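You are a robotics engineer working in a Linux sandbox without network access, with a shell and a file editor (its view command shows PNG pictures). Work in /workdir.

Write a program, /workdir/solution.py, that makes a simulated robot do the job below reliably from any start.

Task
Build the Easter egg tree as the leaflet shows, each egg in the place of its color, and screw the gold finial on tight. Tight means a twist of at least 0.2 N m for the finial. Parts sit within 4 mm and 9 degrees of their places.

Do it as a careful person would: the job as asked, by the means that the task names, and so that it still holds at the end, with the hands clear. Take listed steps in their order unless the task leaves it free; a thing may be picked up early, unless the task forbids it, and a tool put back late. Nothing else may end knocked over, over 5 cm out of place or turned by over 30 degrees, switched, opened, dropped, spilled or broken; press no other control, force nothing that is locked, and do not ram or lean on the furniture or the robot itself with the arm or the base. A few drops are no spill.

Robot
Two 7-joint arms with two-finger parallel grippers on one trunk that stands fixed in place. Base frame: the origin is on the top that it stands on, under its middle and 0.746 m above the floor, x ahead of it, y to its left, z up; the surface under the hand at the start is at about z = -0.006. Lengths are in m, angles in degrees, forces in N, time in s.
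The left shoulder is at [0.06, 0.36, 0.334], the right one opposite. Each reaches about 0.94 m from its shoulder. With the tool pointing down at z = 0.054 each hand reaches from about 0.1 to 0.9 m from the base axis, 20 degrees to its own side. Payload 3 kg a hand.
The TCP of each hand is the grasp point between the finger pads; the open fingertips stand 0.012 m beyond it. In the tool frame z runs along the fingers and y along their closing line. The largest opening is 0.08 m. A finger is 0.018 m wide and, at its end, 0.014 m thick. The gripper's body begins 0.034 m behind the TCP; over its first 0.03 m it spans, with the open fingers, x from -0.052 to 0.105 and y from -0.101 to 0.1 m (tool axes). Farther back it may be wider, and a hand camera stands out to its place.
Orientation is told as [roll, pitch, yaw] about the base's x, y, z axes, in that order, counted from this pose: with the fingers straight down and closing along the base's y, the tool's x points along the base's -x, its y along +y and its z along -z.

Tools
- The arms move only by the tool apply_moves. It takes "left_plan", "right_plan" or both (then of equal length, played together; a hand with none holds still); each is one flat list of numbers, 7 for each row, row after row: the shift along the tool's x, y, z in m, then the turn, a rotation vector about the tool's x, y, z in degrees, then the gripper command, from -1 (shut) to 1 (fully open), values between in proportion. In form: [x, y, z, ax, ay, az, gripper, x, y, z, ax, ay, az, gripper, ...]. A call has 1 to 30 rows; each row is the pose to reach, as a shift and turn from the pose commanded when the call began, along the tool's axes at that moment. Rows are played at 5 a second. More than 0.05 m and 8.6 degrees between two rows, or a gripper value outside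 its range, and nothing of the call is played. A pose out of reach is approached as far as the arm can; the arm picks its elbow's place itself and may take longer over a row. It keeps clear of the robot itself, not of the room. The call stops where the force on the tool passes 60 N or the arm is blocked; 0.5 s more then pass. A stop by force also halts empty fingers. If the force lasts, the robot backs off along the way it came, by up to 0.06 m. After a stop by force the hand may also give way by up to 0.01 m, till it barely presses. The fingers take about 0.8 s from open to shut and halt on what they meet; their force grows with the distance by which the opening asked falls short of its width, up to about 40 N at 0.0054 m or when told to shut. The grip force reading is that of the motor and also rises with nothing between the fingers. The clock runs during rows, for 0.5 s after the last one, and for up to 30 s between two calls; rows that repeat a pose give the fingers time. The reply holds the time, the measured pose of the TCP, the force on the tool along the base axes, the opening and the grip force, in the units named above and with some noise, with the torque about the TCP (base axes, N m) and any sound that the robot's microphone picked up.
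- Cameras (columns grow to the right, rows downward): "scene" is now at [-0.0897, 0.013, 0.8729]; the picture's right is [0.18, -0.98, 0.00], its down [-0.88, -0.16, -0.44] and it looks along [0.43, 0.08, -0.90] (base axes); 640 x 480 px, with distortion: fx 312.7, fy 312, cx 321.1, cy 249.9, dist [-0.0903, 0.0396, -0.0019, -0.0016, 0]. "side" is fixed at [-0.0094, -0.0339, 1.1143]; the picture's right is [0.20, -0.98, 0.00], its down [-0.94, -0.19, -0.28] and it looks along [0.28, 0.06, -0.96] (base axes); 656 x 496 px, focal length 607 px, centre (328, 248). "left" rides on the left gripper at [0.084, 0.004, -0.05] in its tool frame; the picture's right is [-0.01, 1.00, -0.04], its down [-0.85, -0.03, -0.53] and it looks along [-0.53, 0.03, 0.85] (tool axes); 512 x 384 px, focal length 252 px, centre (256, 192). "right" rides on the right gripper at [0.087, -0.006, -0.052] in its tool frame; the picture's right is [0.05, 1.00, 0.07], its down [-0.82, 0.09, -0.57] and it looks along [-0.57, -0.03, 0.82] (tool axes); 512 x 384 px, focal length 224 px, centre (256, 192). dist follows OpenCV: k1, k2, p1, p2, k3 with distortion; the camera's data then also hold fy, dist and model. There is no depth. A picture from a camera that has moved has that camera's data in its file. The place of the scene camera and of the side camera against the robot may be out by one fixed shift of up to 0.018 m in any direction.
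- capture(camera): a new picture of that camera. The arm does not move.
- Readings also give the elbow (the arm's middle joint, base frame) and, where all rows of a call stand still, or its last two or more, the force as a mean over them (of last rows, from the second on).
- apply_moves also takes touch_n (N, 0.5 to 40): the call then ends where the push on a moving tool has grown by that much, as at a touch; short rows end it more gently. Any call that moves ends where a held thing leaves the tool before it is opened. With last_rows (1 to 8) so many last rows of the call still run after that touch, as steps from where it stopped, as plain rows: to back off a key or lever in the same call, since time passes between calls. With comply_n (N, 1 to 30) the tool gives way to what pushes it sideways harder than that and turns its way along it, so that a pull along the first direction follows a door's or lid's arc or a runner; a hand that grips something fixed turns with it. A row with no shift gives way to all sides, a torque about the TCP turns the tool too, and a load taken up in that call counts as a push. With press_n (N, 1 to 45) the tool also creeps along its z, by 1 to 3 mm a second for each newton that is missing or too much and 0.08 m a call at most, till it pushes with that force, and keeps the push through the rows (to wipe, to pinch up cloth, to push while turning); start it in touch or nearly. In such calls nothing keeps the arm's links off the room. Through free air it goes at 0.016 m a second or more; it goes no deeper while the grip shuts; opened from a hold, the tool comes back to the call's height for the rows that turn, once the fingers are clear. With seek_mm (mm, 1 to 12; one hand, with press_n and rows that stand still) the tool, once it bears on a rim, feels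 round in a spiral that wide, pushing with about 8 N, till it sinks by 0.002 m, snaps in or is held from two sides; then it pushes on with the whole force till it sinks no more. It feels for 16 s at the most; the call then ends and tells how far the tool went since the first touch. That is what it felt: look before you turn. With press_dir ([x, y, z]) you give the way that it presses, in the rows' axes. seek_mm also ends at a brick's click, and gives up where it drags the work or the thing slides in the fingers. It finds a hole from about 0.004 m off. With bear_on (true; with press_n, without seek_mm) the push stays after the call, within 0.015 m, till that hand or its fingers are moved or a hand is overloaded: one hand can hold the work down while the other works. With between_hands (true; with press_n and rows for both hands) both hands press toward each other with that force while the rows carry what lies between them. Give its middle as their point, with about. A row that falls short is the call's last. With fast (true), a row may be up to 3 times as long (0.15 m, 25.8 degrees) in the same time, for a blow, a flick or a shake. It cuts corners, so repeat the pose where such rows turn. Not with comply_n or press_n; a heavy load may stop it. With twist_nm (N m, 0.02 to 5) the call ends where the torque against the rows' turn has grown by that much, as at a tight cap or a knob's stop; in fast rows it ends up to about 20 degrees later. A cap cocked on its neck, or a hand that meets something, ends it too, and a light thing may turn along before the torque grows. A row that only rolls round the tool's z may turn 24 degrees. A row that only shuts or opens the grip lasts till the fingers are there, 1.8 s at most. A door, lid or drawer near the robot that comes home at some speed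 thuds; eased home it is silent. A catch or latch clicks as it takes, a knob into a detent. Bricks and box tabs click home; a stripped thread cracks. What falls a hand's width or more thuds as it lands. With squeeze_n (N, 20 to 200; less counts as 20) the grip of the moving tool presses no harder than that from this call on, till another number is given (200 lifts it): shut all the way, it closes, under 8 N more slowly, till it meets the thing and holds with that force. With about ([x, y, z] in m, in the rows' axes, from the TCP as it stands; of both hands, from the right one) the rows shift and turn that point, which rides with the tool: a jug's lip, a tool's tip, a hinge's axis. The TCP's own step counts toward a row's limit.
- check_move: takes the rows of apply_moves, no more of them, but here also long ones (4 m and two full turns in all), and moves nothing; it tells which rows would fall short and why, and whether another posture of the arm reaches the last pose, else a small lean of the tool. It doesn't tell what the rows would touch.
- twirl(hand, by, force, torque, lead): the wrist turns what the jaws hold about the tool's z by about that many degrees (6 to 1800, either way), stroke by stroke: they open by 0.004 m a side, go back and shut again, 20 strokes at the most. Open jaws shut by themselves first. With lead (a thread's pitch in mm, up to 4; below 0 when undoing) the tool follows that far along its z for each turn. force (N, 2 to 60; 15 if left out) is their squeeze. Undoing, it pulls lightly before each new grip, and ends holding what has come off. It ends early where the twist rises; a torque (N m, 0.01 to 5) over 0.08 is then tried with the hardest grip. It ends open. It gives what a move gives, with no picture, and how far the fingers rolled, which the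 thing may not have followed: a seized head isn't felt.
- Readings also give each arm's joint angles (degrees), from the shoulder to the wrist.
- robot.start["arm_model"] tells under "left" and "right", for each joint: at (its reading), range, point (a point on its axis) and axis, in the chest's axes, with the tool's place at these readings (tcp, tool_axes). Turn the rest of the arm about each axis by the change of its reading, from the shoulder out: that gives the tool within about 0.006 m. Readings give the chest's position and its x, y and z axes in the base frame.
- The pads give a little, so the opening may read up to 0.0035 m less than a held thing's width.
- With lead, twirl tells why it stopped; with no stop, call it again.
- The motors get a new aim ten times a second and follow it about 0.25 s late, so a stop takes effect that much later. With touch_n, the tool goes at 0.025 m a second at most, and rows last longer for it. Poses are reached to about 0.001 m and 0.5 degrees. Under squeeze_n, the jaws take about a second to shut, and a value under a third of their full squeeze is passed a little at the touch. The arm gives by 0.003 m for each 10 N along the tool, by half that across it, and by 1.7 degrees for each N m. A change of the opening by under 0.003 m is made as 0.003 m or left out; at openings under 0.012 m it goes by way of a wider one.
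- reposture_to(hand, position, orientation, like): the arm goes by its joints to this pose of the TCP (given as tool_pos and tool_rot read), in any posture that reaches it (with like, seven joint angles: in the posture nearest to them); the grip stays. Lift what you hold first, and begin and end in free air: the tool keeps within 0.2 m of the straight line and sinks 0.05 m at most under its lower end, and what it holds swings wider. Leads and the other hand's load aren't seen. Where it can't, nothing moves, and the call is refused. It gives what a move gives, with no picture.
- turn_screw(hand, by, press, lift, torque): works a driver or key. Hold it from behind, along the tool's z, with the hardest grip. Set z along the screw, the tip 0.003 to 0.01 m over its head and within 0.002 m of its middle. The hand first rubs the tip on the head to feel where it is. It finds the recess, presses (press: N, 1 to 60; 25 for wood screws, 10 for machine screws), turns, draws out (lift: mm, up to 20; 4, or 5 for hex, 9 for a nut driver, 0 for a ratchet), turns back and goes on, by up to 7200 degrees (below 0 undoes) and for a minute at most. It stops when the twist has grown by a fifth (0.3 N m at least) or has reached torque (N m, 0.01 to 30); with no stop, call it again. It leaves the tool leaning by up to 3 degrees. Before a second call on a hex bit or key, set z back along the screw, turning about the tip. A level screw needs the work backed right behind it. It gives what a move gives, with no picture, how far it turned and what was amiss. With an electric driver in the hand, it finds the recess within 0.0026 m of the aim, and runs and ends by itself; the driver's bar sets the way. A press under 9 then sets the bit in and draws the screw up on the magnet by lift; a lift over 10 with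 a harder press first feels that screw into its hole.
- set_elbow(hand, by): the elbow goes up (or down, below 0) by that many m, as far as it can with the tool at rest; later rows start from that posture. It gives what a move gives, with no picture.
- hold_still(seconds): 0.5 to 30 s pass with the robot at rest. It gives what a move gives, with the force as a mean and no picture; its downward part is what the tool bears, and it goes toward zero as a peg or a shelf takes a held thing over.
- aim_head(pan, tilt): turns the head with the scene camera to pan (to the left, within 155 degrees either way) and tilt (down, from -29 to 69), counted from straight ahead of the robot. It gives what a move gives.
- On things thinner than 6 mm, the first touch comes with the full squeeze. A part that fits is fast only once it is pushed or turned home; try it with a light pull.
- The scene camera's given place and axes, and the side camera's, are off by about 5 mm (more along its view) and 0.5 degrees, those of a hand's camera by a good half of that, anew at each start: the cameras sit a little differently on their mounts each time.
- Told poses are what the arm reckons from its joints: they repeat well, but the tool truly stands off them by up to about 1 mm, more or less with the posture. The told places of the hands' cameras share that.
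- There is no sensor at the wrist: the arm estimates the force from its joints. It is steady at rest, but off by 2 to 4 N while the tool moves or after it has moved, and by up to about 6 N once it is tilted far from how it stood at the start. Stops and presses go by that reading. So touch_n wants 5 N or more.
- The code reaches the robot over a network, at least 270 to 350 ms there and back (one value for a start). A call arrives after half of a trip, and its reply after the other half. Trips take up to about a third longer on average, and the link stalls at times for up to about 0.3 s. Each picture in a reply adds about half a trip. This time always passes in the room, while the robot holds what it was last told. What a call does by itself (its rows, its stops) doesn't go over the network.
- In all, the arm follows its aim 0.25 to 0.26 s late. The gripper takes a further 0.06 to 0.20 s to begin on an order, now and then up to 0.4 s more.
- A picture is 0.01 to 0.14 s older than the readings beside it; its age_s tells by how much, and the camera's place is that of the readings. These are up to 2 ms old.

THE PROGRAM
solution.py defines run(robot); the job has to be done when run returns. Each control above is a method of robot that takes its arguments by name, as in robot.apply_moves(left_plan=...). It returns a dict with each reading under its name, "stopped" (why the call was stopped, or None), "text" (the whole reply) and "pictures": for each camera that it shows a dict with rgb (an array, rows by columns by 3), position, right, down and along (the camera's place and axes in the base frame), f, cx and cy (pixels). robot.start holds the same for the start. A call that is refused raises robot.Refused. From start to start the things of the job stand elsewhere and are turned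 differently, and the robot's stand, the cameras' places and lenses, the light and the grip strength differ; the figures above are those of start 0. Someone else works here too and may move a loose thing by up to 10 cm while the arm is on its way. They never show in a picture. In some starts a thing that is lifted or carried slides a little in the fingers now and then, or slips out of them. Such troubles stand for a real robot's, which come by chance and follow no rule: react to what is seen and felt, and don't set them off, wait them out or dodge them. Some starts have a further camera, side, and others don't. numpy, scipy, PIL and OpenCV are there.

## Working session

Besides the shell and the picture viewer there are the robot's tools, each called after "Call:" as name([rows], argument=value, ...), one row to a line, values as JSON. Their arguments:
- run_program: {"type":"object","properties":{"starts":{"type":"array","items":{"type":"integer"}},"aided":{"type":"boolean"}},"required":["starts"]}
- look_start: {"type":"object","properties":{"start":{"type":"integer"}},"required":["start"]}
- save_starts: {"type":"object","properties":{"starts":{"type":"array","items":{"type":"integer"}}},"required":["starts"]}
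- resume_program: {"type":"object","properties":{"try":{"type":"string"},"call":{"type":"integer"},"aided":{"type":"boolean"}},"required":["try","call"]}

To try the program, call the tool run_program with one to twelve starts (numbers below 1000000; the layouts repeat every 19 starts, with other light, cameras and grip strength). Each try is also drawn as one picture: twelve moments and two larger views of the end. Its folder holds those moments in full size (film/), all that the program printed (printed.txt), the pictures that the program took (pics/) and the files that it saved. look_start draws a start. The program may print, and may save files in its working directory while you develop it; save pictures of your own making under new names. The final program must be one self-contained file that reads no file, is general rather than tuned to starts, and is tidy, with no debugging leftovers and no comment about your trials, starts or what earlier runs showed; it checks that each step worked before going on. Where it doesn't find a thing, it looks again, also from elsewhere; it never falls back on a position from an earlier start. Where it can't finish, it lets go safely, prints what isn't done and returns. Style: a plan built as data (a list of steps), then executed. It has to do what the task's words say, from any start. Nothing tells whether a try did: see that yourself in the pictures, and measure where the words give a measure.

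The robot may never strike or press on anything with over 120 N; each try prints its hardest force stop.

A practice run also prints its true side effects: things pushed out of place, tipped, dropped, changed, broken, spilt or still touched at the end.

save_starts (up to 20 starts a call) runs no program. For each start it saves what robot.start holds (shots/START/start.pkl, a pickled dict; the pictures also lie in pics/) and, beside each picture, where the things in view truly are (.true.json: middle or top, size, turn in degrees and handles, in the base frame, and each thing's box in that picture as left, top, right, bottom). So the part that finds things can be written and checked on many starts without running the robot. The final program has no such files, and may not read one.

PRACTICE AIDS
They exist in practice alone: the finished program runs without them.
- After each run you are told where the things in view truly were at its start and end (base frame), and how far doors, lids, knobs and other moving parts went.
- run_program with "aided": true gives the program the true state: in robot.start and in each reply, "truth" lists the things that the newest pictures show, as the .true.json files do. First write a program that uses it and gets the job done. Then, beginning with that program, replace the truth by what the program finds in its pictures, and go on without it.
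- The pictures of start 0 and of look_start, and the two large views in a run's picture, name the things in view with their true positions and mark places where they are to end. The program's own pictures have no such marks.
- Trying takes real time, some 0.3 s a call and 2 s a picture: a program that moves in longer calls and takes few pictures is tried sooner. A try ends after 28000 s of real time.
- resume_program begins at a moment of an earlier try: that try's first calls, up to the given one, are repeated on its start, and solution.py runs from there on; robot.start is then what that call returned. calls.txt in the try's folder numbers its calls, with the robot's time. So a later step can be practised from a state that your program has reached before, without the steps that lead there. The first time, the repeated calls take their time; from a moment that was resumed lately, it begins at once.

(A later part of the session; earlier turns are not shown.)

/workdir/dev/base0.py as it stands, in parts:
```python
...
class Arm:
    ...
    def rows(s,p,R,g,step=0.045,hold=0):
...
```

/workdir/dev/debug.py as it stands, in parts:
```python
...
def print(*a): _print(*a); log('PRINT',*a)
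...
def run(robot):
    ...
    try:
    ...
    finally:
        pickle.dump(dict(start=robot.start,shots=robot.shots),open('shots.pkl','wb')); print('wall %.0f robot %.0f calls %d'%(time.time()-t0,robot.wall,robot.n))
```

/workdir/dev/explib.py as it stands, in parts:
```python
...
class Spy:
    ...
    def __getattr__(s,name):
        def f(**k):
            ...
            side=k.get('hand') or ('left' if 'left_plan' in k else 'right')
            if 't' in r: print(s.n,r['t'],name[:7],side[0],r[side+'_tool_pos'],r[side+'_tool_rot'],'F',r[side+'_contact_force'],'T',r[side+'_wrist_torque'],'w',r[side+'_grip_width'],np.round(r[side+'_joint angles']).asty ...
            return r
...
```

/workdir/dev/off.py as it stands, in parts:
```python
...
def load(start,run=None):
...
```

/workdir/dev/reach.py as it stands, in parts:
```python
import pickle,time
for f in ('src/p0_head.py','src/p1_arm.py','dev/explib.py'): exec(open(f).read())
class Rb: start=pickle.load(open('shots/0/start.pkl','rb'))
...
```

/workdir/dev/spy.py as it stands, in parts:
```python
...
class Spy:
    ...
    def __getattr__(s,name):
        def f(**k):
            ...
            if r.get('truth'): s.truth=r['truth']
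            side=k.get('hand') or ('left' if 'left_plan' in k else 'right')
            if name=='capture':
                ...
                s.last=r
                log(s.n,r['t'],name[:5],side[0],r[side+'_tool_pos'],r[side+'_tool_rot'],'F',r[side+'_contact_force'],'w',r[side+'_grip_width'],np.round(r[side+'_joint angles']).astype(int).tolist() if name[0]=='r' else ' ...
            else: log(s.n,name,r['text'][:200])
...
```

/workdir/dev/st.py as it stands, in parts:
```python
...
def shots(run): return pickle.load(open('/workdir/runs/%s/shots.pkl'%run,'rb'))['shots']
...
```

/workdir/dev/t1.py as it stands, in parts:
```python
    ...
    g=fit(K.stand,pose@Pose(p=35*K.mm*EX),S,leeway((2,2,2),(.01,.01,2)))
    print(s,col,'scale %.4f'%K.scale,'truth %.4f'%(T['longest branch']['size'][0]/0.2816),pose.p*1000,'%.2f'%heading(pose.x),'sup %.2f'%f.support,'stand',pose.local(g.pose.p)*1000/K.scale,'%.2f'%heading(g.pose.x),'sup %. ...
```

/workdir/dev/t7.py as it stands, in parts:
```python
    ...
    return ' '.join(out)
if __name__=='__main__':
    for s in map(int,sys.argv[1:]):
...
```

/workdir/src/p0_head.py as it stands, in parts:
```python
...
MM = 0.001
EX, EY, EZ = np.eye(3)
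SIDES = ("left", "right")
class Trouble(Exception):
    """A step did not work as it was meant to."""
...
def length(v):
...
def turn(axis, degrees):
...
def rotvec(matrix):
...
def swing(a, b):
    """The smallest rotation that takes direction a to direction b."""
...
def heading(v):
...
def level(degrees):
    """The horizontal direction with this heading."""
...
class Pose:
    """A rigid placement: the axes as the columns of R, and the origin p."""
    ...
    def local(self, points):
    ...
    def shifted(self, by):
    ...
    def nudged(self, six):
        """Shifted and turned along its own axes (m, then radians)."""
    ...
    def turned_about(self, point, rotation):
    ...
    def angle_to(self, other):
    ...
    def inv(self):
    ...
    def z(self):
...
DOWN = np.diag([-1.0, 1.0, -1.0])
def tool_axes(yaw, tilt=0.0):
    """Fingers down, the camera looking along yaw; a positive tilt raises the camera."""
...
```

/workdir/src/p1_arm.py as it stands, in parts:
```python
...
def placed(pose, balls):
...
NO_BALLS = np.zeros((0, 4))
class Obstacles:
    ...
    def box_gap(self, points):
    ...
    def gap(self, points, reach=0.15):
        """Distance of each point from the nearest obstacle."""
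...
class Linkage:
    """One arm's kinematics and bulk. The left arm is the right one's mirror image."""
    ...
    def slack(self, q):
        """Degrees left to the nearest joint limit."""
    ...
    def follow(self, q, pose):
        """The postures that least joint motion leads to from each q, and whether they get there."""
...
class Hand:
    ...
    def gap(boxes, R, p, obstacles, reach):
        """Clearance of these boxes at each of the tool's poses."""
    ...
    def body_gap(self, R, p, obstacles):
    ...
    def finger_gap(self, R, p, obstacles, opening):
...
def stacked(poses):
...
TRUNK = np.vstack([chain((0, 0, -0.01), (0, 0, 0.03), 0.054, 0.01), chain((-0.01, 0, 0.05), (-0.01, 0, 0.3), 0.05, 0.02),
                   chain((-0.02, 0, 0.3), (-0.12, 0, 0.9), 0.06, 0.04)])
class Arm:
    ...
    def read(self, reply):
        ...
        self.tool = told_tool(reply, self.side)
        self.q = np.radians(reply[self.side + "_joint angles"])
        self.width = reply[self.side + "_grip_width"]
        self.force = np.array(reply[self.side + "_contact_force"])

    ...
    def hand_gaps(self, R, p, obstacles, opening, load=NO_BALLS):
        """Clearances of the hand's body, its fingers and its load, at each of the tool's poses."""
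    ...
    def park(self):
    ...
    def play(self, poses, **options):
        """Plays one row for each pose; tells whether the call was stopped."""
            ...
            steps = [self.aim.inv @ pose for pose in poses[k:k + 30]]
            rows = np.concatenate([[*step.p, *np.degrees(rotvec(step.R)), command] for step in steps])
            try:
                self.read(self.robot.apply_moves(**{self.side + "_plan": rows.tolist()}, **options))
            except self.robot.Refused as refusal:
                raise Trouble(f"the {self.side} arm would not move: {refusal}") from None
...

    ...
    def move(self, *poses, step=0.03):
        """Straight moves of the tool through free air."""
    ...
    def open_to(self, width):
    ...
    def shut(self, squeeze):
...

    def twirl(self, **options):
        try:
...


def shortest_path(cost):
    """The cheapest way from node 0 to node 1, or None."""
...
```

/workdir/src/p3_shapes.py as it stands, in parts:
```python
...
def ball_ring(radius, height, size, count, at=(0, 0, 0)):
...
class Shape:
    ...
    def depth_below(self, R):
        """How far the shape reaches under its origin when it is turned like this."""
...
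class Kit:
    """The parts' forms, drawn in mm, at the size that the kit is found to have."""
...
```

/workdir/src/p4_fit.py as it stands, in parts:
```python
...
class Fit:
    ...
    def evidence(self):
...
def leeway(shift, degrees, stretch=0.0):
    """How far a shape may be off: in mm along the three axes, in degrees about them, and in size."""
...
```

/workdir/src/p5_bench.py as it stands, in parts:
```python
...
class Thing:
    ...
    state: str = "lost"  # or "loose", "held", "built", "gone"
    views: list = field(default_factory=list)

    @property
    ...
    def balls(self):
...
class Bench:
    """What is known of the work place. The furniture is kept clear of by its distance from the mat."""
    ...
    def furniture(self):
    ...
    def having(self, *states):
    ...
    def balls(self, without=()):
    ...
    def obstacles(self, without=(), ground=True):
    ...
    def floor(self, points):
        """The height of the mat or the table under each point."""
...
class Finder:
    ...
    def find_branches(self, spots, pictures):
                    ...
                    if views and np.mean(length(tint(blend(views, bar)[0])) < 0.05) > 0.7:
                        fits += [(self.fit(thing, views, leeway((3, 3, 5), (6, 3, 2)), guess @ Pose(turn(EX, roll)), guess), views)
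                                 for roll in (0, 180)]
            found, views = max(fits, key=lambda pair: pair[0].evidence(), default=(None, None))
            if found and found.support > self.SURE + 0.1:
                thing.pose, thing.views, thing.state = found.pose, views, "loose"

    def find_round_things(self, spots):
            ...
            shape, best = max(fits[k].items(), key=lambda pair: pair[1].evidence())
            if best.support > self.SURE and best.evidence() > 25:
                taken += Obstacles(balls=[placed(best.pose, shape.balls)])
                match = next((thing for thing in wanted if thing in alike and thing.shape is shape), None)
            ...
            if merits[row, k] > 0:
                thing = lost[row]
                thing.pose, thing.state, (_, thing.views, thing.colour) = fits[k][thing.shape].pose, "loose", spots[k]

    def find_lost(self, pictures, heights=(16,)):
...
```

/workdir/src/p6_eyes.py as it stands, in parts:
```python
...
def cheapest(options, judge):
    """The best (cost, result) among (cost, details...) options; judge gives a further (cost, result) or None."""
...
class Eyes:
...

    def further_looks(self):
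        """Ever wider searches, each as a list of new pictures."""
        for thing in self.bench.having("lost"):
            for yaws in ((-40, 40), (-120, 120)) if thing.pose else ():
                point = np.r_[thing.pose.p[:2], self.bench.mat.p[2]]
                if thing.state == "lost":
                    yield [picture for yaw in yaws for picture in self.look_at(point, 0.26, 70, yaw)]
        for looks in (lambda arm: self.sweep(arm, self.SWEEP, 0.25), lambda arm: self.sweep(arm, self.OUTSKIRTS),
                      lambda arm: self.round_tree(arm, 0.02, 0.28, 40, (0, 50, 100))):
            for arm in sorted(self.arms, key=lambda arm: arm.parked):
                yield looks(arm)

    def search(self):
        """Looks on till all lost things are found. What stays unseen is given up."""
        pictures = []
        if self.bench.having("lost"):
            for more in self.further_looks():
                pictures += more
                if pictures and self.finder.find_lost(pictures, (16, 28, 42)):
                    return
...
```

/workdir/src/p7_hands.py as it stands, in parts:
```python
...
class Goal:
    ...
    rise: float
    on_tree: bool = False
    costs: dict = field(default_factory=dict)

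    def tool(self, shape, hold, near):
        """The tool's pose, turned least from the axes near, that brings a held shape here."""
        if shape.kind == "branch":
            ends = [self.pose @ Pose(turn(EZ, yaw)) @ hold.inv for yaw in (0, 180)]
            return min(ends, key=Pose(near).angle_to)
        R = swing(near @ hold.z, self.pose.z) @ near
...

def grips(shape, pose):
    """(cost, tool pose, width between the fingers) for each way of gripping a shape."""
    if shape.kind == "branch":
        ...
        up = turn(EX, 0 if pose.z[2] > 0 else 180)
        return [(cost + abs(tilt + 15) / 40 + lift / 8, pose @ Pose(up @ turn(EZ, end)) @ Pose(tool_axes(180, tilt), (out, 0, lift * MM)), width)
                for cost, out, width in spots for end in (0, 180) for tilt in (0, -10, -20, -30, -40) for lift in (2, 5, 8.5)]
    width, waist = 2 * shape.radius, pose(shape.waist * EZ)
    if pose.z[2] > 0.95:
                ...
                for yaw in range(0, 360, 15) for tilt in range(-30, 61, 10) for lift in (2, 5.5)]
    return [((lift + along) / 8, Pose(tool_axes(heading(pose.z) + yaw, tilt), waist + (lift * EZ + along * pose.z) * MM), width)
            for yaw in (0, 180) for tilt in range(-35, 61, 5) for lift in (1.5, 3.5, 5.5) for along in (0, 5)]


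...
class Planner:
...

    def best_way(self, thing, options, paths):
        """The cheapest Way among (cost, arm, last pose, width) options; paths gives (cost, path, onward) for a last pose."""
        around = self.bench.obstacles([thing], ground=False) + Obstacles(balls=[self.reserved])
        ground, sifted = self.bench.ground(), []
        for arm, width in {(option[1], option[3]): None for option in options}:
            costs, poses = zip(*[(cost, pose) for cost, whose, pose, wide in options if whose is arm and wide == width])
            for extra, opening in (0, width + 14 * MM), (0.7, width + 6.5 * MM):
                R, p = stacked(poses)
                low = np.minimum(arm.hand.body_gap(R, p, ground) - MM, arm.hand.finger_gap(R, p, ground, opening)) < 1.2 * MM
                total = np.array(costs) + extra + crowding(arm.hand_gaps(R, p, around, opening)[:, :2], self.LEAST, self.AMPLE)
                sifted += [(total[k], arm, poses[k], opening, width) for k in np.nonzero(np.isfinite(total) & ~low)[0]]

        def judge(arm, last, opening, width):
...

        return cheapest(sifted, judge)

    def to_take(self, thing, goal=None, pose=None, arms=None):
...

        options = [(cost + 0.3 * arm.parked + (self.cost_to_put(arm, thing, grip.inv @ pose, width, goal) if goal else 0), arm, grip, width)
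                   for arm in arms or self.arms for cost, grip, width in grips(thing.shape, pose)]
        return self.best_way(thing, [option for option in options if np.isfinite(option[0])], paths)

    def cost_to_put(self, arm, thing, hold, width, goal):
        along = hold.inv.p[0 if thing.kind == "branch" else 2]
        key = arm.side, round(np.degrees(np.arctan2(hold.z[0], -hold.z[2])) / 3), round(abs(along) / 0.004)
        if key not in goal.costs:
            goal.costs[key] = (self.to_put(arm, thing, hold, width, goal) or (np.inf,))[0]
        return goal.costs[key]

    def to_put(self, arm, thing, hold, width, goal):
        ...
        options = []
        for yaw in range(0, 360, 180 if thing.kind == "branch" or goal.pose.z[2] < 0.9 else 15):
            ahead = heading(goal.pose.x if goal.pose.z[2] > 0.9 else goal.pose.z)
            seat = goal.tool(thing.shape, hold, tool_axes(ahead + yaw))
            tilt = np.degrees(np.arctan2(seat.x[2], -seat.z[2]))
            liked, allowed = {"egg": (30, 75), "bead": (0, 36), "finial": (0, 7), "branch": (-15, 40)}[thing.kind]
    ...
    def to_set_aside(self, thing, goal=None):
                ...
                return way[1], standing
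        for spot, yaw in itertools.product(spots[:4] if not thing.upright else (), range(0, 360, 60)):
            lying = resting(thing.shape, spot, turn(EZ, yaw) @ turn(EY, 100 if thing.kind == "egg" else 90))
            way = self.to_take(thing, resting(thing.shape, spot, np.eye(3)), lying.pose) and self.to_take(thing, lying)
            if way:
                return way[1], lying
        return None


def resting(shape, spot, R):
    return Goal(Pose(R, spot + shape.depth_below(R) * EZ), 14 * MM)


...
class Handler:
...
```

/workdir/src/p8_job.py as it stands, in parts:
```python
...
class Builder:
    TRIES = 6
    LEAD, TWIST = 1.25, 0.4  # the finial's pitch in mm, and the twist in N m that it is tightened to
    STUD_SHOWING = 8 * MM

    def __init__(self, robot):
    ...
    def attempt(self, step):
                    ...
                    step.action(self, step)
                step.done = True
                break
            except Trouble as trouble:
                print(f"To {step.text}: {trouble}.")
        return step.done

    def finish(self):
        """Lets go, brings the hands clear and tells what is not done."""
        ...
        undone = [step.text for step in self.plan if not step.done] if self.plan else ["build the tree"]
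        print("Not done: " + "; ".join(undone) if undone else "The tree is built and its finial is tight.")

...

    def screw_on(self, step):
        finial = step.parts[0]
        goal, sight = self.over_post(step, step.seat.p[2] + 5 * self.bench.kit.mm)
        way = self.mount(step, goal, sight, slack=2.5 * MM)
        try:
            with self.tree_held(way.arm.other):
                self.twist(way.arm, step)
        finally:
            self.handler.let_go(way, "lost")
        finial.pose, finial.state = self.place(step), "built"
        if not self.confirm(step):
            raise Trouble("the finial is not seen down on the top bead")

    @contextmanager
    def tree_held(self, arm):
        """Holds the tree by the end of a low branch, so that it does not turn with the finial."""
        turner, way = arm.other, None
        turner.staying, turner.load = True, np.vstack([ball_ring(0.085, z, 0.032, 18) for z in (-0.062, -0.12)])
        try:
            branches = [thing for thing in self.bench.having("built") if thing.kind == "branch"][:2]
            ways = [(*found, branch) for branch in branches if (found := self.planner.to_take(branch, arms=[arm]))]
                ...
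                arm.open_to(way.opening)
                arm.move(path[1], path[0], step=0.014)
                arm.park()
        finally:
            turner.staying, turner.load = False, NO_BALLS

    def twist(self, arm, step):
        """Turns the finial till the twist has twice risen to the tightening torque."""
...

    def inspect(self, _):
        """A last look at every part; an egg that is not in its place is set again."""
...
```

View /workdir/view/a.png

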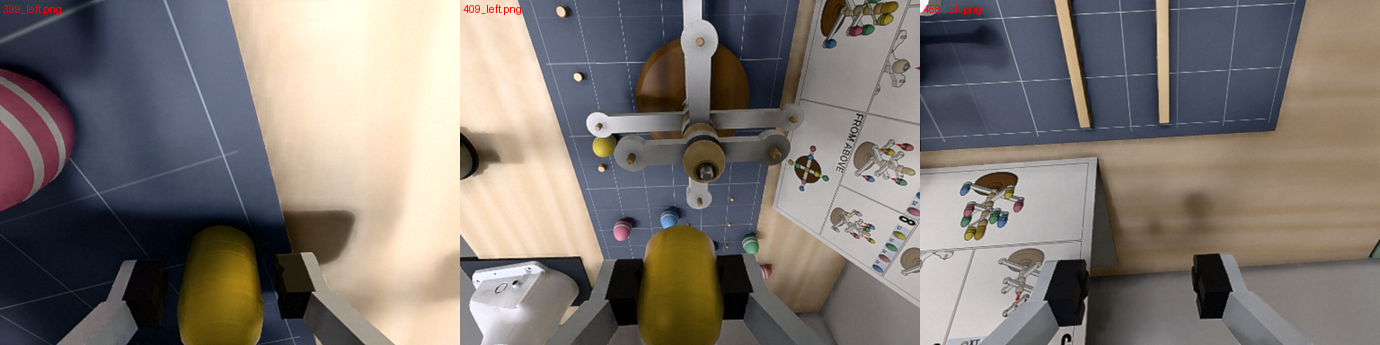

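```bash
cd /workdir && grep -h "torque\|apply\|hold_" runs/01[2-4]_start0/printed.txt 2>/dev/null | tail -14 | cut -c1-220; python - <<'E'
from dev.ed import sub
# ---- planner: rigid goals, oblique grips, lazy costs
sub('''    on_tree: bool = False
    costs''','''    on_tree: bool = False
    rigid: bool = False  # whether a round thing has to keep its turn about its own axis
    costs''')
sub('''        if shape.kind == "branch":
            ends = [self.pose @ Pose(turn(EZ, yaw)) @ hold.inv for yaw in (0, 180)]
''','''        if shape.kind == "branch" or self.rigid:
            ends = [self.pose.turned_about(self.pose.p, turn(EZ, yaw)) @ hold.inv for yaw in (0, 180)]
''')
sub('''        return [(cost + abs(tilt + 15) / 40 + lift / 8, pose @ Pose(up @ turn(EZ, end)) @ Pose(tool_axes(180, tilt), (out, 0, lift * MM)), width)
                for cost, out, width in spots for end in (0, 180) for tilt in (0, -10, -20, -30, -40) for lift in (2, 5, 8.5)]
''','''        leans = [(abs(tilt + 15) / 40, tool_axes(180, tilt)) for tilt in (0, -10, -20, -30, -40)]
        leans += [(0.5, tool_axes(0, tilt)) for tilt in (40, 50, 60) if anyhow]
        return [(cost + more + lift / 8, pose @ Pose(up @ turn(EZ, end)) @ Pose(axes, (out, 0, lift * MM)), width)
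                for cost, out, width in spots for end in (0, 180) for more, axes in leans for lift in (2, 5, 8.5)]
''')
sub('''def grips(shape, pose):
    """(cost, tool pose, width between the fingers) for each way of gripping a shape."""''','''def grips(shape, pose, anyhow):
    """(cost, tool pose, width between the fingers) for each way of gripping a shape; anyhow adds those unfit for mounting it."""''')
sub('''    return [((lift + along) / 8, Pose(tool_axes(heading(pose.z) + yaw, tilt), waist + (lift * EZ + along * pose.z) * MM), width)
            for yaw in (0, 180) for tilt in range(-35, 61, 5) for lift in (1.5, 3.5, 5.5) for along in (0, 5)]
''','''    found = [((lift + along) / 8, Pose(tool_axes(heading(pose.z) + yaw, tilt), waist + (lift * EZ + along * pose.z) * MM), width)
             for yaw in (0, 180) for tilt in range(-35, 61, 5) for lift in (1.5, 3.5, 5.5) for along in (0, 5)]
    for cost, skew in ((1.5, 22), (1.5, -22), (3, 45), (3, -45), (3, 68), (3, -68), (2, 90)) if anyhow else ():
        yaw = heading(pose.z) + skew
        across = pose(shape.skin) @ level(yaw + 90)
        middle = np.r_[pose(shape.skin[[across.argmin(), across.argmax()]]).mean(0)[:2], waist[2]]
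        found += [(cost + lift / 8, Pose(tool_axes(yaw + flip, tilt), middle + lift * MM * EZ), np.ptp(across))
                  for flip in (0, 180) for tilt in range(-30, 61, 10) for lift in (1.5, 5.5)]
    return found
''')
sub('''    def best_way(self, thing, options, paths):
        """The cheapest Way among (cost, arm, last pose, width) options; paths gives (cost, path, onward) for a last pose."""
        around = self.bench.obstacles([thing], ground=False) + Obstacles(balls=[self.reserved])
        ground, sifted = self.bench.ground(), []
        for arm, width in {(option[1], option[3]): None for option in options}:
            costs, poses = zip(*[(cost, pose) for cost, whose, pose, wide in options if whose is arm and wide == width])
            for extra, opening in (0, width + 14 * MM), (0.7, width + 6.5 * MM):
                R, p = stacked(poses)
                low = np.minimum(arm.hand.body_gap(R, p, ground) - MM, arm.hand.finger_gap(R, p, ground, opening)) < 1.2 * MM
                total = np.array(costs) + extra + crowding(arm.hand_gaps(R, p, around, opening)[:, :2], self.LEAST, self.AMPLE)
                sifted += [(total[k], arm, poses[k], opening, width) for k in np.nonzero(np.isfinite(total) & ~low)[0]]
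''','''    def best_way(self, thing, options, paths, sequel=None):
        """The cheapest Way among (cost, arm, last pose, width) options.

        paths gives the (cost, path, onward poses, load) that lead to a last pose, and sequel the cost of what comes after.
        """
        around = self.bench.obstacles([thing], ground=False) + Obstacles(balls=[self.reserved])
        ground, sifted = self.bench.ground(), []
        for arm, width in {(option[1], option[3]): None for option in options}:
            costs, poses = zip(*[(cost, pose) for cost, whose, pose, wide in options if whose is arm and wide == width])
            R, p = stacked(poses)
            room = np.minimum(arm.hand.body_gap(R, p, ground) - MM, arm.hand.finger_gap(R, p, ground, width + 14 * MM))
            high = np.nonzero(room > 1.2 * MM)[0]
            for extra, opening in ((0, width + 14 * MM), (0.7, width + 6.5 * MM)) if len(high) else ():
                tight = crowding(arm.hand_gaps(R[high], p[high], around, opening)[:, :2], self.LEAST, self.AMPLE)
                sifted += [(costs[k] + extra + more + (sequel(arm, poses[k], width) if sequel else 0), arm, poses[k], opening, width)
                           for k, more in zip(high, tight) if np.isfinite(more)]
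''')
sub('''        return cheapest(sifted, judge)
''','''        return cheapest([option for option in sifted if np.isfinite(option[0])], judge)
''')
sub('''        options = [(cost + 0.3 * arm.parked + (self.cost_to_put(arm, thing, grip.inv @ pose, width, goal) if goal else 0), arm, grip, width)
                   for arm in arms or self.arms for cost, grip, width in grips(thing.shape, pose)]
        return self.best_way(thing, [option for option in options if np.isfinite(option[0])], paths)

    def cost_to_put(self, arm, thing, hold, width, goal):
        along = hold.inv.p[0 if thing.kind == "branch" else 2]
        key = arm.side, round(np.degrees(np.arctan2(hold.z[0], -hold.z[2])) / 3), round(abs(along) / 0.004)
        if key not in goal.costs:
            goal.costs[key] = (self.to_put(arm, thing, hold, width, goal) or (np.inf,))[0]
        return goal.costs[key]
''','''        def cost_to_put(arm, grip, width):
            hold = grip.inv @ pose
            along = hold.inv.p[0 if thing.kind == "branch" else 2]
            key = arm.side, round(abs(along) / 0.004), *np.round(20 * (hold.R.ravel() if goal.rigid else hold.z))
            if key not in goal.costs:
                goal.costs[key] = (self.to_put(arm, thing, hold, width, goal) or (np.inf,))[0]
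            return goal.costs[key]

        ways = grips(thing.shape, pose, anyhow=goal is None or goal.rigid)
        options = [(cost + 0.3 * arm.parked, arm, grip, width) for arm in arms or self.arms for cost, grip, width in ways]
        return self.best_way(thing, options, paths, goal and cost_to_put)
''')
sub('''        for yaw in range(0, 360, 180 if thing.kind == "branch" or goal.pose.z[2] < 0.9 else 15):
            ahead = heading(goal.pose.x if goal.pose.z[2] > 0.9 else goal.pose.z)
            seat = goal.tool(thing.shape, hold, tool_axes(ahead + yaw))
''','''        for seat in goal.seats(thing.shape, hold):
''')
sub('''        if shape.kind == "branch" or self.rigid:
            ends = [self.pose.turned_about(self.pose.p, turn(EZ, yaw)) @ hold.inv for yaw in (0, 180)]
            return min(ends, key=Pose(near).angle_to)
''','''        if shape.kind == "branch" or self.rigid:
            return min(self.seats(shape, hold), key=Pose(near).angle_to)
''')
sub('''    def tool(self, shape, hold, near):''','''    def seats(self, shape, hold):
        """The tool's poses that bring a held shape here."""
        if shape.kind == "branch":
            return [self.pose @ Pose(turn(EZ, yaw)) @ hold.inv for yaw in (0, 180)]
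        if self.rigid:
            return [self.pose @ hold.inv]
        yaws = range(0, 360, 15) if self.pose.z[2] > 0.9 else heading(self.pose.z) + np.array([0, 180])
        return [self.tool(shape, hold, tool_axes(yaw)) for yaw in yaws]

    def tool(self, shape, hold, near):''')
sub('''        for spot, yaw in itertools.product(spots[:4] if not thing.upright else (), range(0, 360, 60)):
            lying = resting(thing.shape, spot, turn(EZ, yaw) @ turn(EY, 100 if thing.kind == "egg" else 90))
            way = self.to_take(thing, resting(thing.shape, spot, np.eye(3)), lying.pose) and self.to_take(thing, lying)
            if way:
                return way[1], lying
        return None


def resting(shape, spot, R):
    return Goal(Pose(R, spot + shape.depth_below(R) * EZ), 14 * MM)
''','''        for spot, yaw in itertools.product(spots[:4] if not thing.upright else (), range(0, 360, 60)):
            lying = resting(thing.shape, spot, turn(EZ, yaw) @ thing.pose.R, rigid=True)
            way = self.to_take(thing, resting(thing.shape, spot, np.eye(3)), lying.pose) and self.to_take(thing, lying)
            if way:
                return way[1], lying
        return None


def resting(shape, spot, R, rigid=False):
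    return Goal(Pose(R, spot + shape.depth_below(R) * EZ), 14 * MM, rigid=rigid)
''')
E
cat > dev/fake.py <<'E'
"""Kinematic dry run of the whole plan with an all-knowing finder."""
from dev.st import *
import json,builtins
START=pickle.load(open('/workdir/runs/021_start0/shots.pkl','rb'))['start']
class Refused(Exception): pass
class Fake:
    Refused=Refused
    def __init__(s,start):
        s.start=start; s.L={k:Linkage(start,k) for k in SIDES}; s.q={k:np.radians(start[k+'_joint angles']) for k in SIDES}; s.w={k:0.08 for k in SIDES}; s.n=0; s.expect=0.03; s.short=0
    def reply(s):
        s.n+=1; r=dict(stopped=None,text='')
        for k in SIDES:
            T=s.L[k].tool(s.q[k]); r.update({k+'_tool_pos':T.p,k+'_tool_rot':Rotation.from_matrix(T.R@DOWN).as_euler('xyz',degrees=True),k+'_joint angles':np.degrees(s.q[k]),k+'_grip_width':s.w[k],k+'_contact_force':[0,0,0],k+'_wrist_torque':[0,0,0]})
        return r
    def reposture_to(s,hand,position,orientation,like): s.q[hand]=np.radians(like); return s.reply()
    def apply_moves(s,**k):
        side='left' if 'left_plan' in k else 'right'; L=s.L[side]; T=L.tool(s.q[side])
        for row in np.reshape(k[side+'_plan'],(-1,7)):
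            q,ok=L.follow(s.q[side][None],T.nudged(np.r_[row[:3],np.radians(row[3:6])]))
            if not ok[0] or L.slack(q)[0]<0: s.short+=1
            s.q[side]=q[0]; s.w[side]=(row[6]+1)*0.04 or s.expect
        return s.reply()
class Pic:
    def __init__(s,p): s.pose=p
class Oracle(Finder):
    def fit(s,thing,pictures,spread,guess=None,pivot=None): return Fit(thing.pose,0.8,None,100)
    def in_hand(s,*a): return True
    def check_neighbours(s,*a): pass
    def recognise(s,*a,**k): return Fit(s.goal.pose,0.8,None,100)
def layout(B,rng,kit,plan):
    bench=B.bench; mm=kit.mm; things=bench.things
    slots=list(rng.permutation([-0.06,0.005,0.07,0.135])-0.008)
    robot=Obstacles(balls=[TRUNK]+[a.linkage.column for a in B.arms])
    for t in things:
        if t.kind=='branch': t.pose=bench.mat@Pose(turn(EZ,90+rng.uniform(-7,7)),(slots.pop(),0.246*kit.scale,17*mm)); t.state='loose'
    for t in things:
        if t.kind!='branch': scatter(B,rng,t,(-0.115,rng.uniform(-0.105,0.105)) if t.kind=='bead' else (-0.1,-0.2) if t.kind=='finial' else (rng.choice([0.023,0.102]),rng.uniform(-0.374,-0.182)),0.13 if rng.random()<0.75 else 0.45,1 if t.kind=='finial' else 0.2 if t.kind=='egg' else 0.03,True)
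def scatter(B,rng,t,at,far,tip,local=False):
    bench=B.bench; robot=Obstacles(balls=[TRUNK]+[a.linkage.column for a in B.arms])
    if not local: at=bench.mat.local(at)[:2]
    for _ in range(500):
        xy=at+level(rng.uniform(0,360))[:2]*far*rng.random()**0.7
        if not(-0.27<xy[0]<0.22 and abs(xy[1])<0.46): continue
        p=bench.mat((*xy,0)); p[2]=bench.floor(p)
        R=turn(EZ,rng.uniform(0,360))@turn(EY,(100 if t.kind=='egg' else 90)*(rng.random()<tip)); pose=resting(t.shape,p,R).pose; b=placed(pose,t.shape.balls)
        if ((bench.furniture()+robot+Obstacles(balls=[bench.balls([t])])).gap(b[:,:3])-b[:,3]).min()>0.003 and (bench.ground().gap(b[:,:3])-b[:,3]).min()>-0.003: t.pose,t.state=pose,'loose'; return
def dry(seed,verbose=False):
    rng=np.random.default_rng(seed); robot=Fake(START); B=Builder(robot); kit=Kit(rng.uniform(0.94,1.0))
    mat=Pose(turn(EZ,rng.uniform(*MATS[3])),[rng.uniform(*MATS[k]) for k in range(3)])
    bench=B.bench=B.eyes.bench=Bench(kit,mat); bench.surveyed=True; B.finder=B.eyes.finder=Oracle(bench,NO_BALLS)
    bench.sheet=bench.sheet.shifted(mat.R@(rng.uniform(-0.01,0.01),rng.uniform(-0.03,0.03),0))
    for a in B.arms: a.surroundings=bench.obstacles; robot.q[a.side]=a.rest; a.parked=True
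    for a in B.arms: a.read(robot.reply()); a.aim=a.tool
    B.eyes.capture=lambda arm:Pic(arm.tool@arm.mount)
    col=lambda h:0.2*level(h)[:2]
    B.plan=make_plan(kit,[(0,[col(-150),col(-20)]),(90,[col(140),col(50)]),(0,[col(-20),col(-150)]),(90,[col(50),col(140)])])
    bench.things=list(dict.fromkeys(t for s in B.plan for t in s.parts)); layout(B,rng,kit,B.plan)
    B.planner=Planner(bench,B.arms); H=B.handler=Handler(B.eyes,B.planner); notes=[]; stats=dict(aside=0,worst=0)
    B.twist=lambda *a:None
    old_take=B.planner.to_take
    def to_take(*a,**k):
        t=time.time(); r=old_take(*a,**k)
        if verbose: builtins.print('   to_take',a[0].name,len(a),r and round(r[0],1),'%.1f'%(time.time()-t))
        if r and 'arms' in k and (a[0].name=='longest branch' or not stats.get('held')): robot.expect=r[1].width; stats['held']=round(r[0],1)
        return r
    B.planner.to_take=to_take
    def take(thing,way,*a,old=H.take,**k): robot.expect=way.width; return old(thing,way,*a,**k)
    def put_down(goal,old=H.put_down):
        B.finder.goal=goal; stats['aside']+=1
        if verbose: builtins.print('  aside',H.thing.name,goal.pose.p,goal.rigid)
        return old(goal)
    H.take,H.put_down=take,put_down
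    globals_=Builder.attempt.__globals__; globals_['print']=lambda *a:notes.append(' '.join(map(str,a))); B.TRIES=2
    t0=time.time(); moved=rng.integers(1,18)
    for k,step in enumerate(B.plan):
        if verbose: builtins.print(step.text,'%.0f'%(time.time()-t0))
        if k==moved:
            t=rng.choice([t for t in bench.having('loose') if t.kind!='branch']); scatter(B,rng,t,t.pose.p,0.1,0.7 if t.kind!='bead' else 0.2)
        if not B.attempt(step):
            notes.append(str([(t.name,np.round(bench.stand.pose.local(t.pose.p),3).tolist(),round(heading(t.pose.z)),t.upright) for t in step.parts if t.state!='built']))
            if step.action not in (Builder.clear_ground,Builder.set_egg): break
    B.finish()
    builtins.print(seed,'%.0fs'%(time.time()-t0),'calls',robot.n,'short',robot.short,stats,list(dict.fromkeys(n[:170] for n in notes if 'is built' not in n and 'Not done' not in n)),flush=True)
    return B
MATS=[(0.34,0.40),(0.03,0.13),(-0.008,0.012),(-5,5)]
if __name__=='__main__':
    if len(sys.argv)==2: dry(int(sys.argv[1]),True)
    else:
        for s in range(int(sys.argv[1]),int(sys.argv[2])): dry(s)
E
python - <<'E'
from dev.off import *
for s in range(9):
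    E,D,shot=load(s); print(s,E.bench.mat.p,round(heading(E.bench.mat.x),1),D['start']['left_tool_pos'],D['start']['right_tool_pos'])
E
```

```text
16 497.4 apply_m r [0.3989, 0.0803, 0.221] [0.4, 0.9, 32.5] F [1.7, -0.5, 0.2] T [0.03, 0.08, 0.54] w 0.0296  
17 498.8 apply_m r [0.3989, 0.0803, 0.221] [0.3, 0.9, 31.4] F [1.7, -0.3, 0.4] T [0.0, 0.09, 0.53] w 0.0296  
18 500.3 apply_m r [0.3989, 0.0802, 0.221] [0.3, 0.9, 30.6] F [1.6, -0.5, 0.1] T [0.02, 0.11, 0.61] w 0.0296  
19 501.7 apply_m r [0.3989, 0.0802, 0.221] [0.2, 0.9, 29.5] F [1.1, -0.2, 0.3] T [0.01, 0.09, 0.53] w 0.0296  
20 503.2 apply_m r [0.3989, 0.0802, 0.221] [0.2, 0.9, 28.4] F [1.7, -0.2, 0.4] T [0.04, 0.14, 0.51] w 0.0296  
21 504.6 apply_m r [0.3989, 0.0802, 0.221] [0.2, 0.9, 27.3] F [1.0, -0.3, 0.3] T [0.01, 0.06, 0.49] w 0.0296  
22 506.1 apply_m r [0.3989, 0.0802, 0.221] [0.2, 0.9, 26.6] F [1.3, -0.3, -0.4] T [-0.01, 0.03, 0.51] w 0.03  
23 507.5 apply_m r [0.3989, 0.0802, 0.221] [0.2, 0.9, 25.3] F [1.7, -0.5, -0.4] T [0.09, 0.05, 0.5] w 0.03  
24 508.8 apply_m r [0.3988, 0.0802, 0.2209] [0.2, 0.9, 24.8] F [1.3, -0.7, -0.4] T [0.07, 0.04, 0.23] w 0.05  
26 510.8 apply_m l [0.3971, 0.2059, 0.0569] [-0.1, -40.3, -88.9] F [-1.4, -0.3, 1.9] T [0.09, -0.31, 0.04] w 0.0503  
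7 508.6 twirl r [0.3991, 0.0803, 0.221] [0.2, 0.9, 29.6] F [0.9, -0.4, -1.0] T [-0.02, 0.06, 0.17] w 0.0455  ['fingers rolled: 1.0', 'strokes: 2', 'stopped: the twist at the wrist rose to the torque asked for']
9 522.0 twirl r [0.3993, 0.08, 0.2208] [0.1, 0.8, 13.4] F [0.0, -1.5, 0.3] T [0.02, -0.05, 0.19] w 0.0455  ['fingers rolled: 1.0', 'strokes: 2', 'stopped: the twist at the wrist rose to the torque asked for']
11 535.5 twirl r [0.3993, 0.0797, 0.2203] [0.1, 0.9, -1.4] F [0.4, 0.4, -1.3] T [-0.27, 0.12, 0.06] w 0.0455  ['fingers rolled: 1.0', 'strokes: 2', 'stopped: the twist at the wrist rose to the torque asked for']
13 558.6 twirl r [0.3996, 0.0778, 0.22] [0.4, 0.0, 91.1] F [-1.1, 0.6, -0.3] T [-0.33, -0.07, 0.18] w 0.0455  ['fingers rolled: 26.0', 'strokes: 2', 'stopped: the twist at the wrist rose to the torque asked for']
0 [0.378 0.073 0.   ] 2.0 [0.6006, 0.3519, 0.2934] [0.5773, -0.1589, 0.2931]
1 [0.396 0.034 0.   ] -5.0 [0.4781, 0.3953, 0.2998] [0.6106, -0.1381, 0.3212]
2 [0.355 0.046 0.   ] 1.0 [0.4689, 0.2589, 0.3466] [0.5478, -0.1339, 0.3077]
3 [0.397 0.052 0.   ] -7.0 [0.5496, 0.4018, 0.3028] [0.6014, -0.0489, 0.3538]
4 [0.378 0.08  0.   ] 6.0 [0.5972, 0.3349, 0.3524] [0.6131, -0.2149, 0.2613]
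5 [0.335 0.063 0.   ] 6.0 [0.5235, 0.1946, 0.3358] [0.6143, -0.2601, 0.3577]
6 [0.363 0.072 0.   ] 5.0 [0.6457, 0.2094, 0.3342] [0.4792, -0.2347, 0.3513]
7 [ 0.341 -0.006  0.   ] -5.0 [0.5713, 0.0549, 0.3401] [0.4755, -0.3934, 0.3167]
8 [0.382 0.055 0.   ] -2.0 [0.6199, 0.2639, 0.2491] [0.5876, -0.2009, 0.2847]
```

```bash
cd /workdir && python - <<'E'
from dev.ed import sub
import re
sub('''            rows = np.concatenate([[*step.p, *np.degrees(rotvec(step.R)), command] for step in steps])
            try:
                self.read(self.robot.apply_moves(**{self.side + "_plan": rows.tolist()}, **options))
''','''            rows = np.array([[*step.p, *np.degrees(rotvec(step.R)), command] for step in steps]).round(7)
            rows[:, 5] = np.unwrap(rows[:, 5], period=360)
            try:
                self.read(self.robot.apply_moves(**{self.side + "_plan": rows.ravel().tolist()}, **options))
''')
t=open('src/p1_arm.py').read(); a=t.index('    def twirl('); b=t.index('def shortest_path')
t=t[:a]+'''    def roll_room(self, sense):
        """By how many degrees the wrist can still roll clockwise (1) or back (-1)."""
        limit = self.linkage.high[6] if sense != self.sign else self.linkage.low[6]
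        return max(np.degrees(abs(limit - self.q[6])) - 35, 1)

    def roll(self, centre, degrees, advance=0.0, pace=20.0, **options):
        """Rolls the tool about its own direction through a centre; gives the degrees that it has rolled."""
        start, before = self.aim, self.q[6]
        shares = np.linspace(0, 1, int(np.ceil(abs(degrees) / pace)) + 1)[1:]
        poses = [start.turned_about(centre, turn(start.z, share * degrees)).shifted(share * advance * start.z) for share in shares]
        return -self.sign * np.degrees(self.q[6] - before) if self.play(poses, **options) else degrees

    def twist(self, readings):
        """The torque against a clockwise roll, as the mean of so many readings at rest."""
        torques = [self.reply[self.side + "_wrist_torque"]]
        for _ in range(readings - 1):
            self.read(self.robot.hold_still(seconds=0.5))
            torques.append(self.reply[self.side + "_wrist_torque"])
        return -np.mean(torques, axis=0) @ self.tool.z


'''+t[b:]
open('src/p1_arm.py','w').write(t)

t=open('src/p7_hands.py').read()
t+='''

class Screwing:
    """Turns a finial that the hand holds on its stud, stroke by stroke."""

    LEAD = 1.25 * MM / 360
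    TIGHT = 0.4  # N m; twice what is asked, since the readings are rough
    FEWEST, MOST = 2.5 * 360, 9 * 360  # degrees after which a well started thread comes tight

    def __init__(self, arm, centre):
        self.arm, self.centre, self.height, self.width = arm, centre, arm.tool.p[2], arm.width
        self.turned = 0.0

    def grip_again(self, sense, room):
        """Shuts the fingers, after rolling them back if the wrist has less room than that."""
        arm = self.arm
        sunk = np.clip(self.turned * self.LEAD, 0, 7 * MM)
        centred = Pose(swing(arm.aim.z, -EZ) @ arm.aim.R, (*self.centre[:2], self.height - sunk))
        if length(centred.p - arm.aim.p) > 0.3 * MM or centred.angle_to(arm.aim) > 0.3:
            arm.play([centred])
        if arm.roll_room(sense) < room:
            self.wind_back(sense)
        arm.shut(200)
        if abs(arm.width - self.width) > 3 * MM:
            raise Trouble("the finial has left the stud")

    def wind_back(self, sense):
        """The last few degrees go forward, so that the wrist's friction is in the readings before the stroke begins."""
        self.arm.roll(self.centre, -sense * (self.arm.roll_room(-sense) + 6))
        self.arm.roll(self.centre, sense * 6)

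    def stroke(self, degrees, pace=20.0, **options):
        self.turned += self.arm.roll(self.centre, degrees, degrees * self.LEAD, pace, **options)

    def release(self, readings=1):
        """Opens the fingers, and gives the twist that they bore."""
        bearing = self.arm.twist(readings)
        self.arm.open_to(self.width + 12 * MM)
        return bearing - self.arm.twist(readings)

    def tighten(self):
        """Tells whether the finial has run down its thread and come tight. The fingers end open."""
        self.wind_back(1)
        twists = [0.0]
        for _ in range(30):
            seated = twists[-1] > 0.15
            if seated:
                self.stroke(14, pace=3.5)
            else:
                self.stroke(self.arm.roll_room(1), twist_nm=0.2)
            twists.append(self.release(3 if seated else 1))
            if seated and (twists[-1] > self.TIGHT or min(twists[-5:]) > 0.7 * self.TIGHT):
                print(f"The finial takes {twists[-1]:.2f} N m after {self.turned / 360:.1f} turns.")
                return self.turned > self.FEWEST
            if self.turned > self.MOST:
                break
            self.grip_again(1, 20 if twists[-1] > 0.15 else 120)
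        return False

    def undo(self):
        """Turns the finial off its thread again. The fingers end shut on it."""
        self.turned = min(self.turned, 6 * 360)
        while self.turned > -90:
            self.release()
            self.grip_again(-1, 120)
            self.stroke(-self.arm.roll_room(-1))
'''
open('src/p7_hands.py','w').write(t)

t=open('src/p8_job.py').read(); a=t.index('    def screw_on('); b=t.index('    @contextmanager'); c=t.index('    def twist('); d=t.index('    def inspect')
t=t[:a]+'''    def screw_on(self, step):
        """A finial that does not come tight as it should is taken off again, to be started anew."""
        goal, sight = self.over_post(step, step.seat.p[2] + 6 * self.bench.kit.mm)
        way = self.mount(step, goal, sight, slack=3 * MM)
        screwing, staying_on = Screwing(way.arm, step.thing.pose.p), False
        try:
            with self.tree_held(way.arm.other):
                staying_on = True
                step.done = screwing.tighten()
                if not step.done:
                    screwing.undo()
                    staying_on = False
                    raise Trouble("the finial does not run down its thread")
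        finally:
            if staying_on:
                step.thing.pose = self.place(step)
                self.handler.let_go(way, "built" if step.done else "lost")
        self.measure_tree()

'''+t[b:c]+t[d:]
open('src/p8_job.py','w').write(t)
sub('''        turner, way = arm.other, None
        turner.staying, turner.load = True, np.vstack([ball_ring(0.085, z, 0.032, 18) for z in (-0.062, -0.12)])
''','''        turner, load = arm.other, arm.other.load
        turner.staying, turner.load = True, np.vstack([ball_ring(0.085, z, 0.032, 18) for z in (-0.062, -0.12)])
''')
sub('''                arm.move(path[1], path[0], step=0.014)
                arm.park()
        finally:
            turner.staying, turner.load = False, NO_BALLS
''','''                arm.move(path[1], path[0], step=0.014)
        finally:
            turner.staying, turner.load = False, load
''')
sub('''    LEAD, TWIST = 1.25, 0.4  # the finial's pitch in mm, and the twist in N m that it is tightened to
    STUD_SHOWING = 8 * MM
''','')
sub('''                step.done = True
                break
            except Trouble as trouble:
                print(f"To {step.text}: {trouble}.")
        return step.done
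''','''                step.done = True
            except Trouble as trouble:
                print(f"To {step.text}: {trouble}.")
            if step.done:
                break
        return step.done
''')
# ---- stricter search
t=open('src/p6_eyes.py').read(); a=t.index('    def further_looks(')
t=t[:a]+'''    def further_looks(self):
        """Lists of new pictures: of where lost things were last seen or glimpsed, and of ever more of the bench."""
        sweeps = [lambda arm: self.sweep(arm, self.SWEEP, 0.25), lambda arm: self.sweep(arm, self.OUTSKIRTS),
                  lambda arm: self.round_tree(arm, 0.02, 0.28, 40, (0, 50, 100))]
        sweeps, visited = list(itertools.product(sweeps, sorted(self.arms, key=lambda arm: arm.parked))), []
        while True:
            hints = [np.r_[thing.pose.p[:2], self.bench.mat.p[2]] for thing in self.bench.having("lost") if thing.pose]
            hints = [hint for hint in hints if all(length(hint - other) > 0.02 for other in visited)]
            if hints and len(visited) < 8:
                visited.append(hints[0])
                for yaws in (-40, 40), (-120, 120):
                    yield [picture for yaw in yaws for picture in self.look_at(hints[0], 0.26, 70, yaw)]
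            elif sweeps:
                sweep, arm = sweeps.pop(0)
                yield sweep(arm)
            else:
                return

'''+t[t.index('    def search('):]
open('src/p6_eyes.py','w').write(t)
sub('''            if best.support > self.SURE and best.evidence() > 25:
''','''            in_furniture = (self.bench.furniture().box_gap(best.pose(shape.balls[:, :3])) - shape.balls[:, 3]).min() < -6 * MM
            if best.support > self.SURE and best.evidence() > 12 and not in_furniture:
''')
sub('''                thing = lost[row]
                thing.pose, thing.state, (_, thing.views, thing.colour) = fits[k][thing.shape].pose, "loose", spots[k]
''','''                thing, found = lost[row], fits[k][lost[row].shape]
                thing.pose = found.pose
                if found.evidence() > 25 and np.sum(found.by_view > self.SURE) > 1:
                    thing.state, thing.colour = "loose", spots[k][2]
''')
sub('''    views: list = field(default_factory=list)
''','')
sub('''                        fits += [(self.fit(thing, views, leeway((3, 3, 5), (6, 3, 2)), guess @ Pose(turn(EX, roll)), guess), views)
                                 for roll in (0, 180)]
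            found, views = max(fits, key=lambda pair: pair[0].evidence(), default=(None, None))
            if found and found.support > self.SURE + 0.1:
                thing.pose, thing.views, thing.state = found.pose, views, "loose"
''','''                        fits += [self.fit(thing, views, leeway((3, 3, 5), (6, 3, 2)), guess @ Pose(turn(EX, roll)), guess)
                                 for roll in (0, 180)]
            found = max(fits, key=Fit.evidence, default=None)
            if found and found.support > self.SURE + 0.1:
                thing.pose, thing.state = found.pose, "loose"
''')
sub("""'F',r[side+'_contact_force'],""","""'F',r[side+'_contact_force'],r[side+'_wrist_torque'][2],""")
sub("""print('wall %.0f robot %.0f calls %d'%(time.time()-t0,robot.wall,robot.n))""","""import resource; print('wall %.0f robot %.0f calls %d rss %d'%(time.time()-t0,robot.wall,robot.n,resource.getrusage(0).ru_maxrss/1000))""")
t=open('dev/fake.py').read()
t=t.replace("B.twist=lambda *a:None","Screwing.tighten=lambda s:True").replace("MATS=[(0.34,0.40),(0.03,0.13),(-0.008,0.012),(-5,5)]","MATS=[(0.32,0.40),(-0.02,0.11),(-0.008,0.012),(-8,8)]")
open('dev/fake.py','w').write(t)
E
export OMP_NUM_THREADS=1 OPENBLAS_NUM_THREADS=1; timeout 500 python -m cProfile -o /tmp/prof -m dev.fake 0 2>&1 | grep -v "to_take" | tail -30; python -c "
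import pstats; pstats.Stats('/tmp/prof').sort_stats('cumtime').print_stats(28)" | cut -c1-130 | tail -30
```

```text
clear the ground round the stand 0
  aside bead [0.122 0.05  0.014] False
  aside bead [ 0.115 -0.07   0.014] False
thread on the longest branch 11
thread a bead on the longest branch 16
thread on the long branch 24
thread a bead on the long branch 26
thread on the short branch 30
thread a bead on the short branch 31
thread on the shortest branch 35
thread a bead on the shortest branch 36
screw the finial on tight 39
  aside finial [ 0.18  -0.224  0.026] False
  aside finial [ 0.115 -0.07   0.018] False
set the blue egg on the longest branch 51
set the pink egg on the longest branch 61
set the green egg on the long branch 65
set the yellow egg on the long branch 70
set the pink egg on the short branch 77
set the blue egg on the short branch 85
  aside blue egg [ 0.252 -0.274  0.024] False
set the yellow egg on the shortest branch 114
set the green egg on the shortest branch 119
look the tree over 126
0 127s calls 344 short 0 {'aside': 5, 'worst': 0, 'held': np.float64(4.3)} ['To screw the finial on tight: the finial cannot be put down as it sits in the hand.', 'To set the blue egg on the short branch: no clear way for the right arm.']
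    551/1    0.004    0.000  127.065  127.065 {built-in method builtins.exec}
        1    0.000    0.000  127.065  127.065 <string>:1(<module>)
        1    0.000    0.000  127.065  127.065 <frozen runpy>:206(run_module)
        1    0.000    0.000  127.063  127.063 <frozen runpy>:65(_run_code)
        1    0.003    0.003  127.062  127.062 /workdir/dev/fake.py:1(<module>)
        1    0.001    0.001  126.633  126.633 /workdir/dev/fake.py:47(dry)
       19    0.000    0.000  126.582    6.662 /workdir/src/p8_job.py:43(attempt)
       19    0.000    0.000  106.551    5.608 /workdir/src/p8_job.py:150(mount)
  1616/77    0.189    0.000  102.203    1.327 /workdir/src/p7_hands.py:82(best_way)
       41    0.010    0.000  100.576    2.453 /workdir/dev/fake.py:61(to_take)
       41    0.006    0.000  100.564    2.453 /workdir/src/p7_hands.py:111(to_take)
       19    0.000    0.000   93.635    4.928 /workdir/src/p7_hands.py:315(fetch)
     1622    0.036    0.000   78.482    0.048 /workdir/src/p6_eyes.py:4(cheapest)
     5401    0.251    0.000   78.352    0.015 /workdir/src/p7_hands.py:99(judge)
        9    0.000    0.000   71.208    7.912 /workdir/src/p8_job.py:178(set_egg)
     1575    0.138    0.000   71.037    0.045 /workdir/src/p7_hands.py:133(to_put)
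    17165    0.096    0.000   69.146    0.004 /workdir/src/p7_hands.py:121(cost_to_put)
    15749    0.169    0.000   59.247    0.004 /workdir/src/p1_arm.py:287(hand_gaps)
    33592    3.957    0.000   53.541    0.002 /workdir/src/p1_arm.py:204(gap)
   467445    7.083    0.000   46.083    0.000 /workdir/src/p1_arm.py:20(distance)
     5183    0.268    0.000   40.808    0.008 /workdir/src/p1_arm.py:311(posture_for)
  2468939   37.751    0.000   37.751    0.000 {method 'reduce' of 'numpy.ufunc' objects}
    16796    0.043    0.000   35.287    0.002 /workdir/src/p1_arm.py:217(body_gap)
   592874    0.224    0.000   22.963    0.000 {method 'max' of 'numpy.ndarray' objects}
    58/51    0.001    0.000   22.574    0.443 /workdir/src/p1_arm.py:389(travel)
       58    0.025    0.000   22.428    0.387 /workdir/src/p1_arm.py:351(route)
     7050    0.182    0.000   21.436    0.003 /workdir/src/p1_arm.py:281(arm_gap)
```

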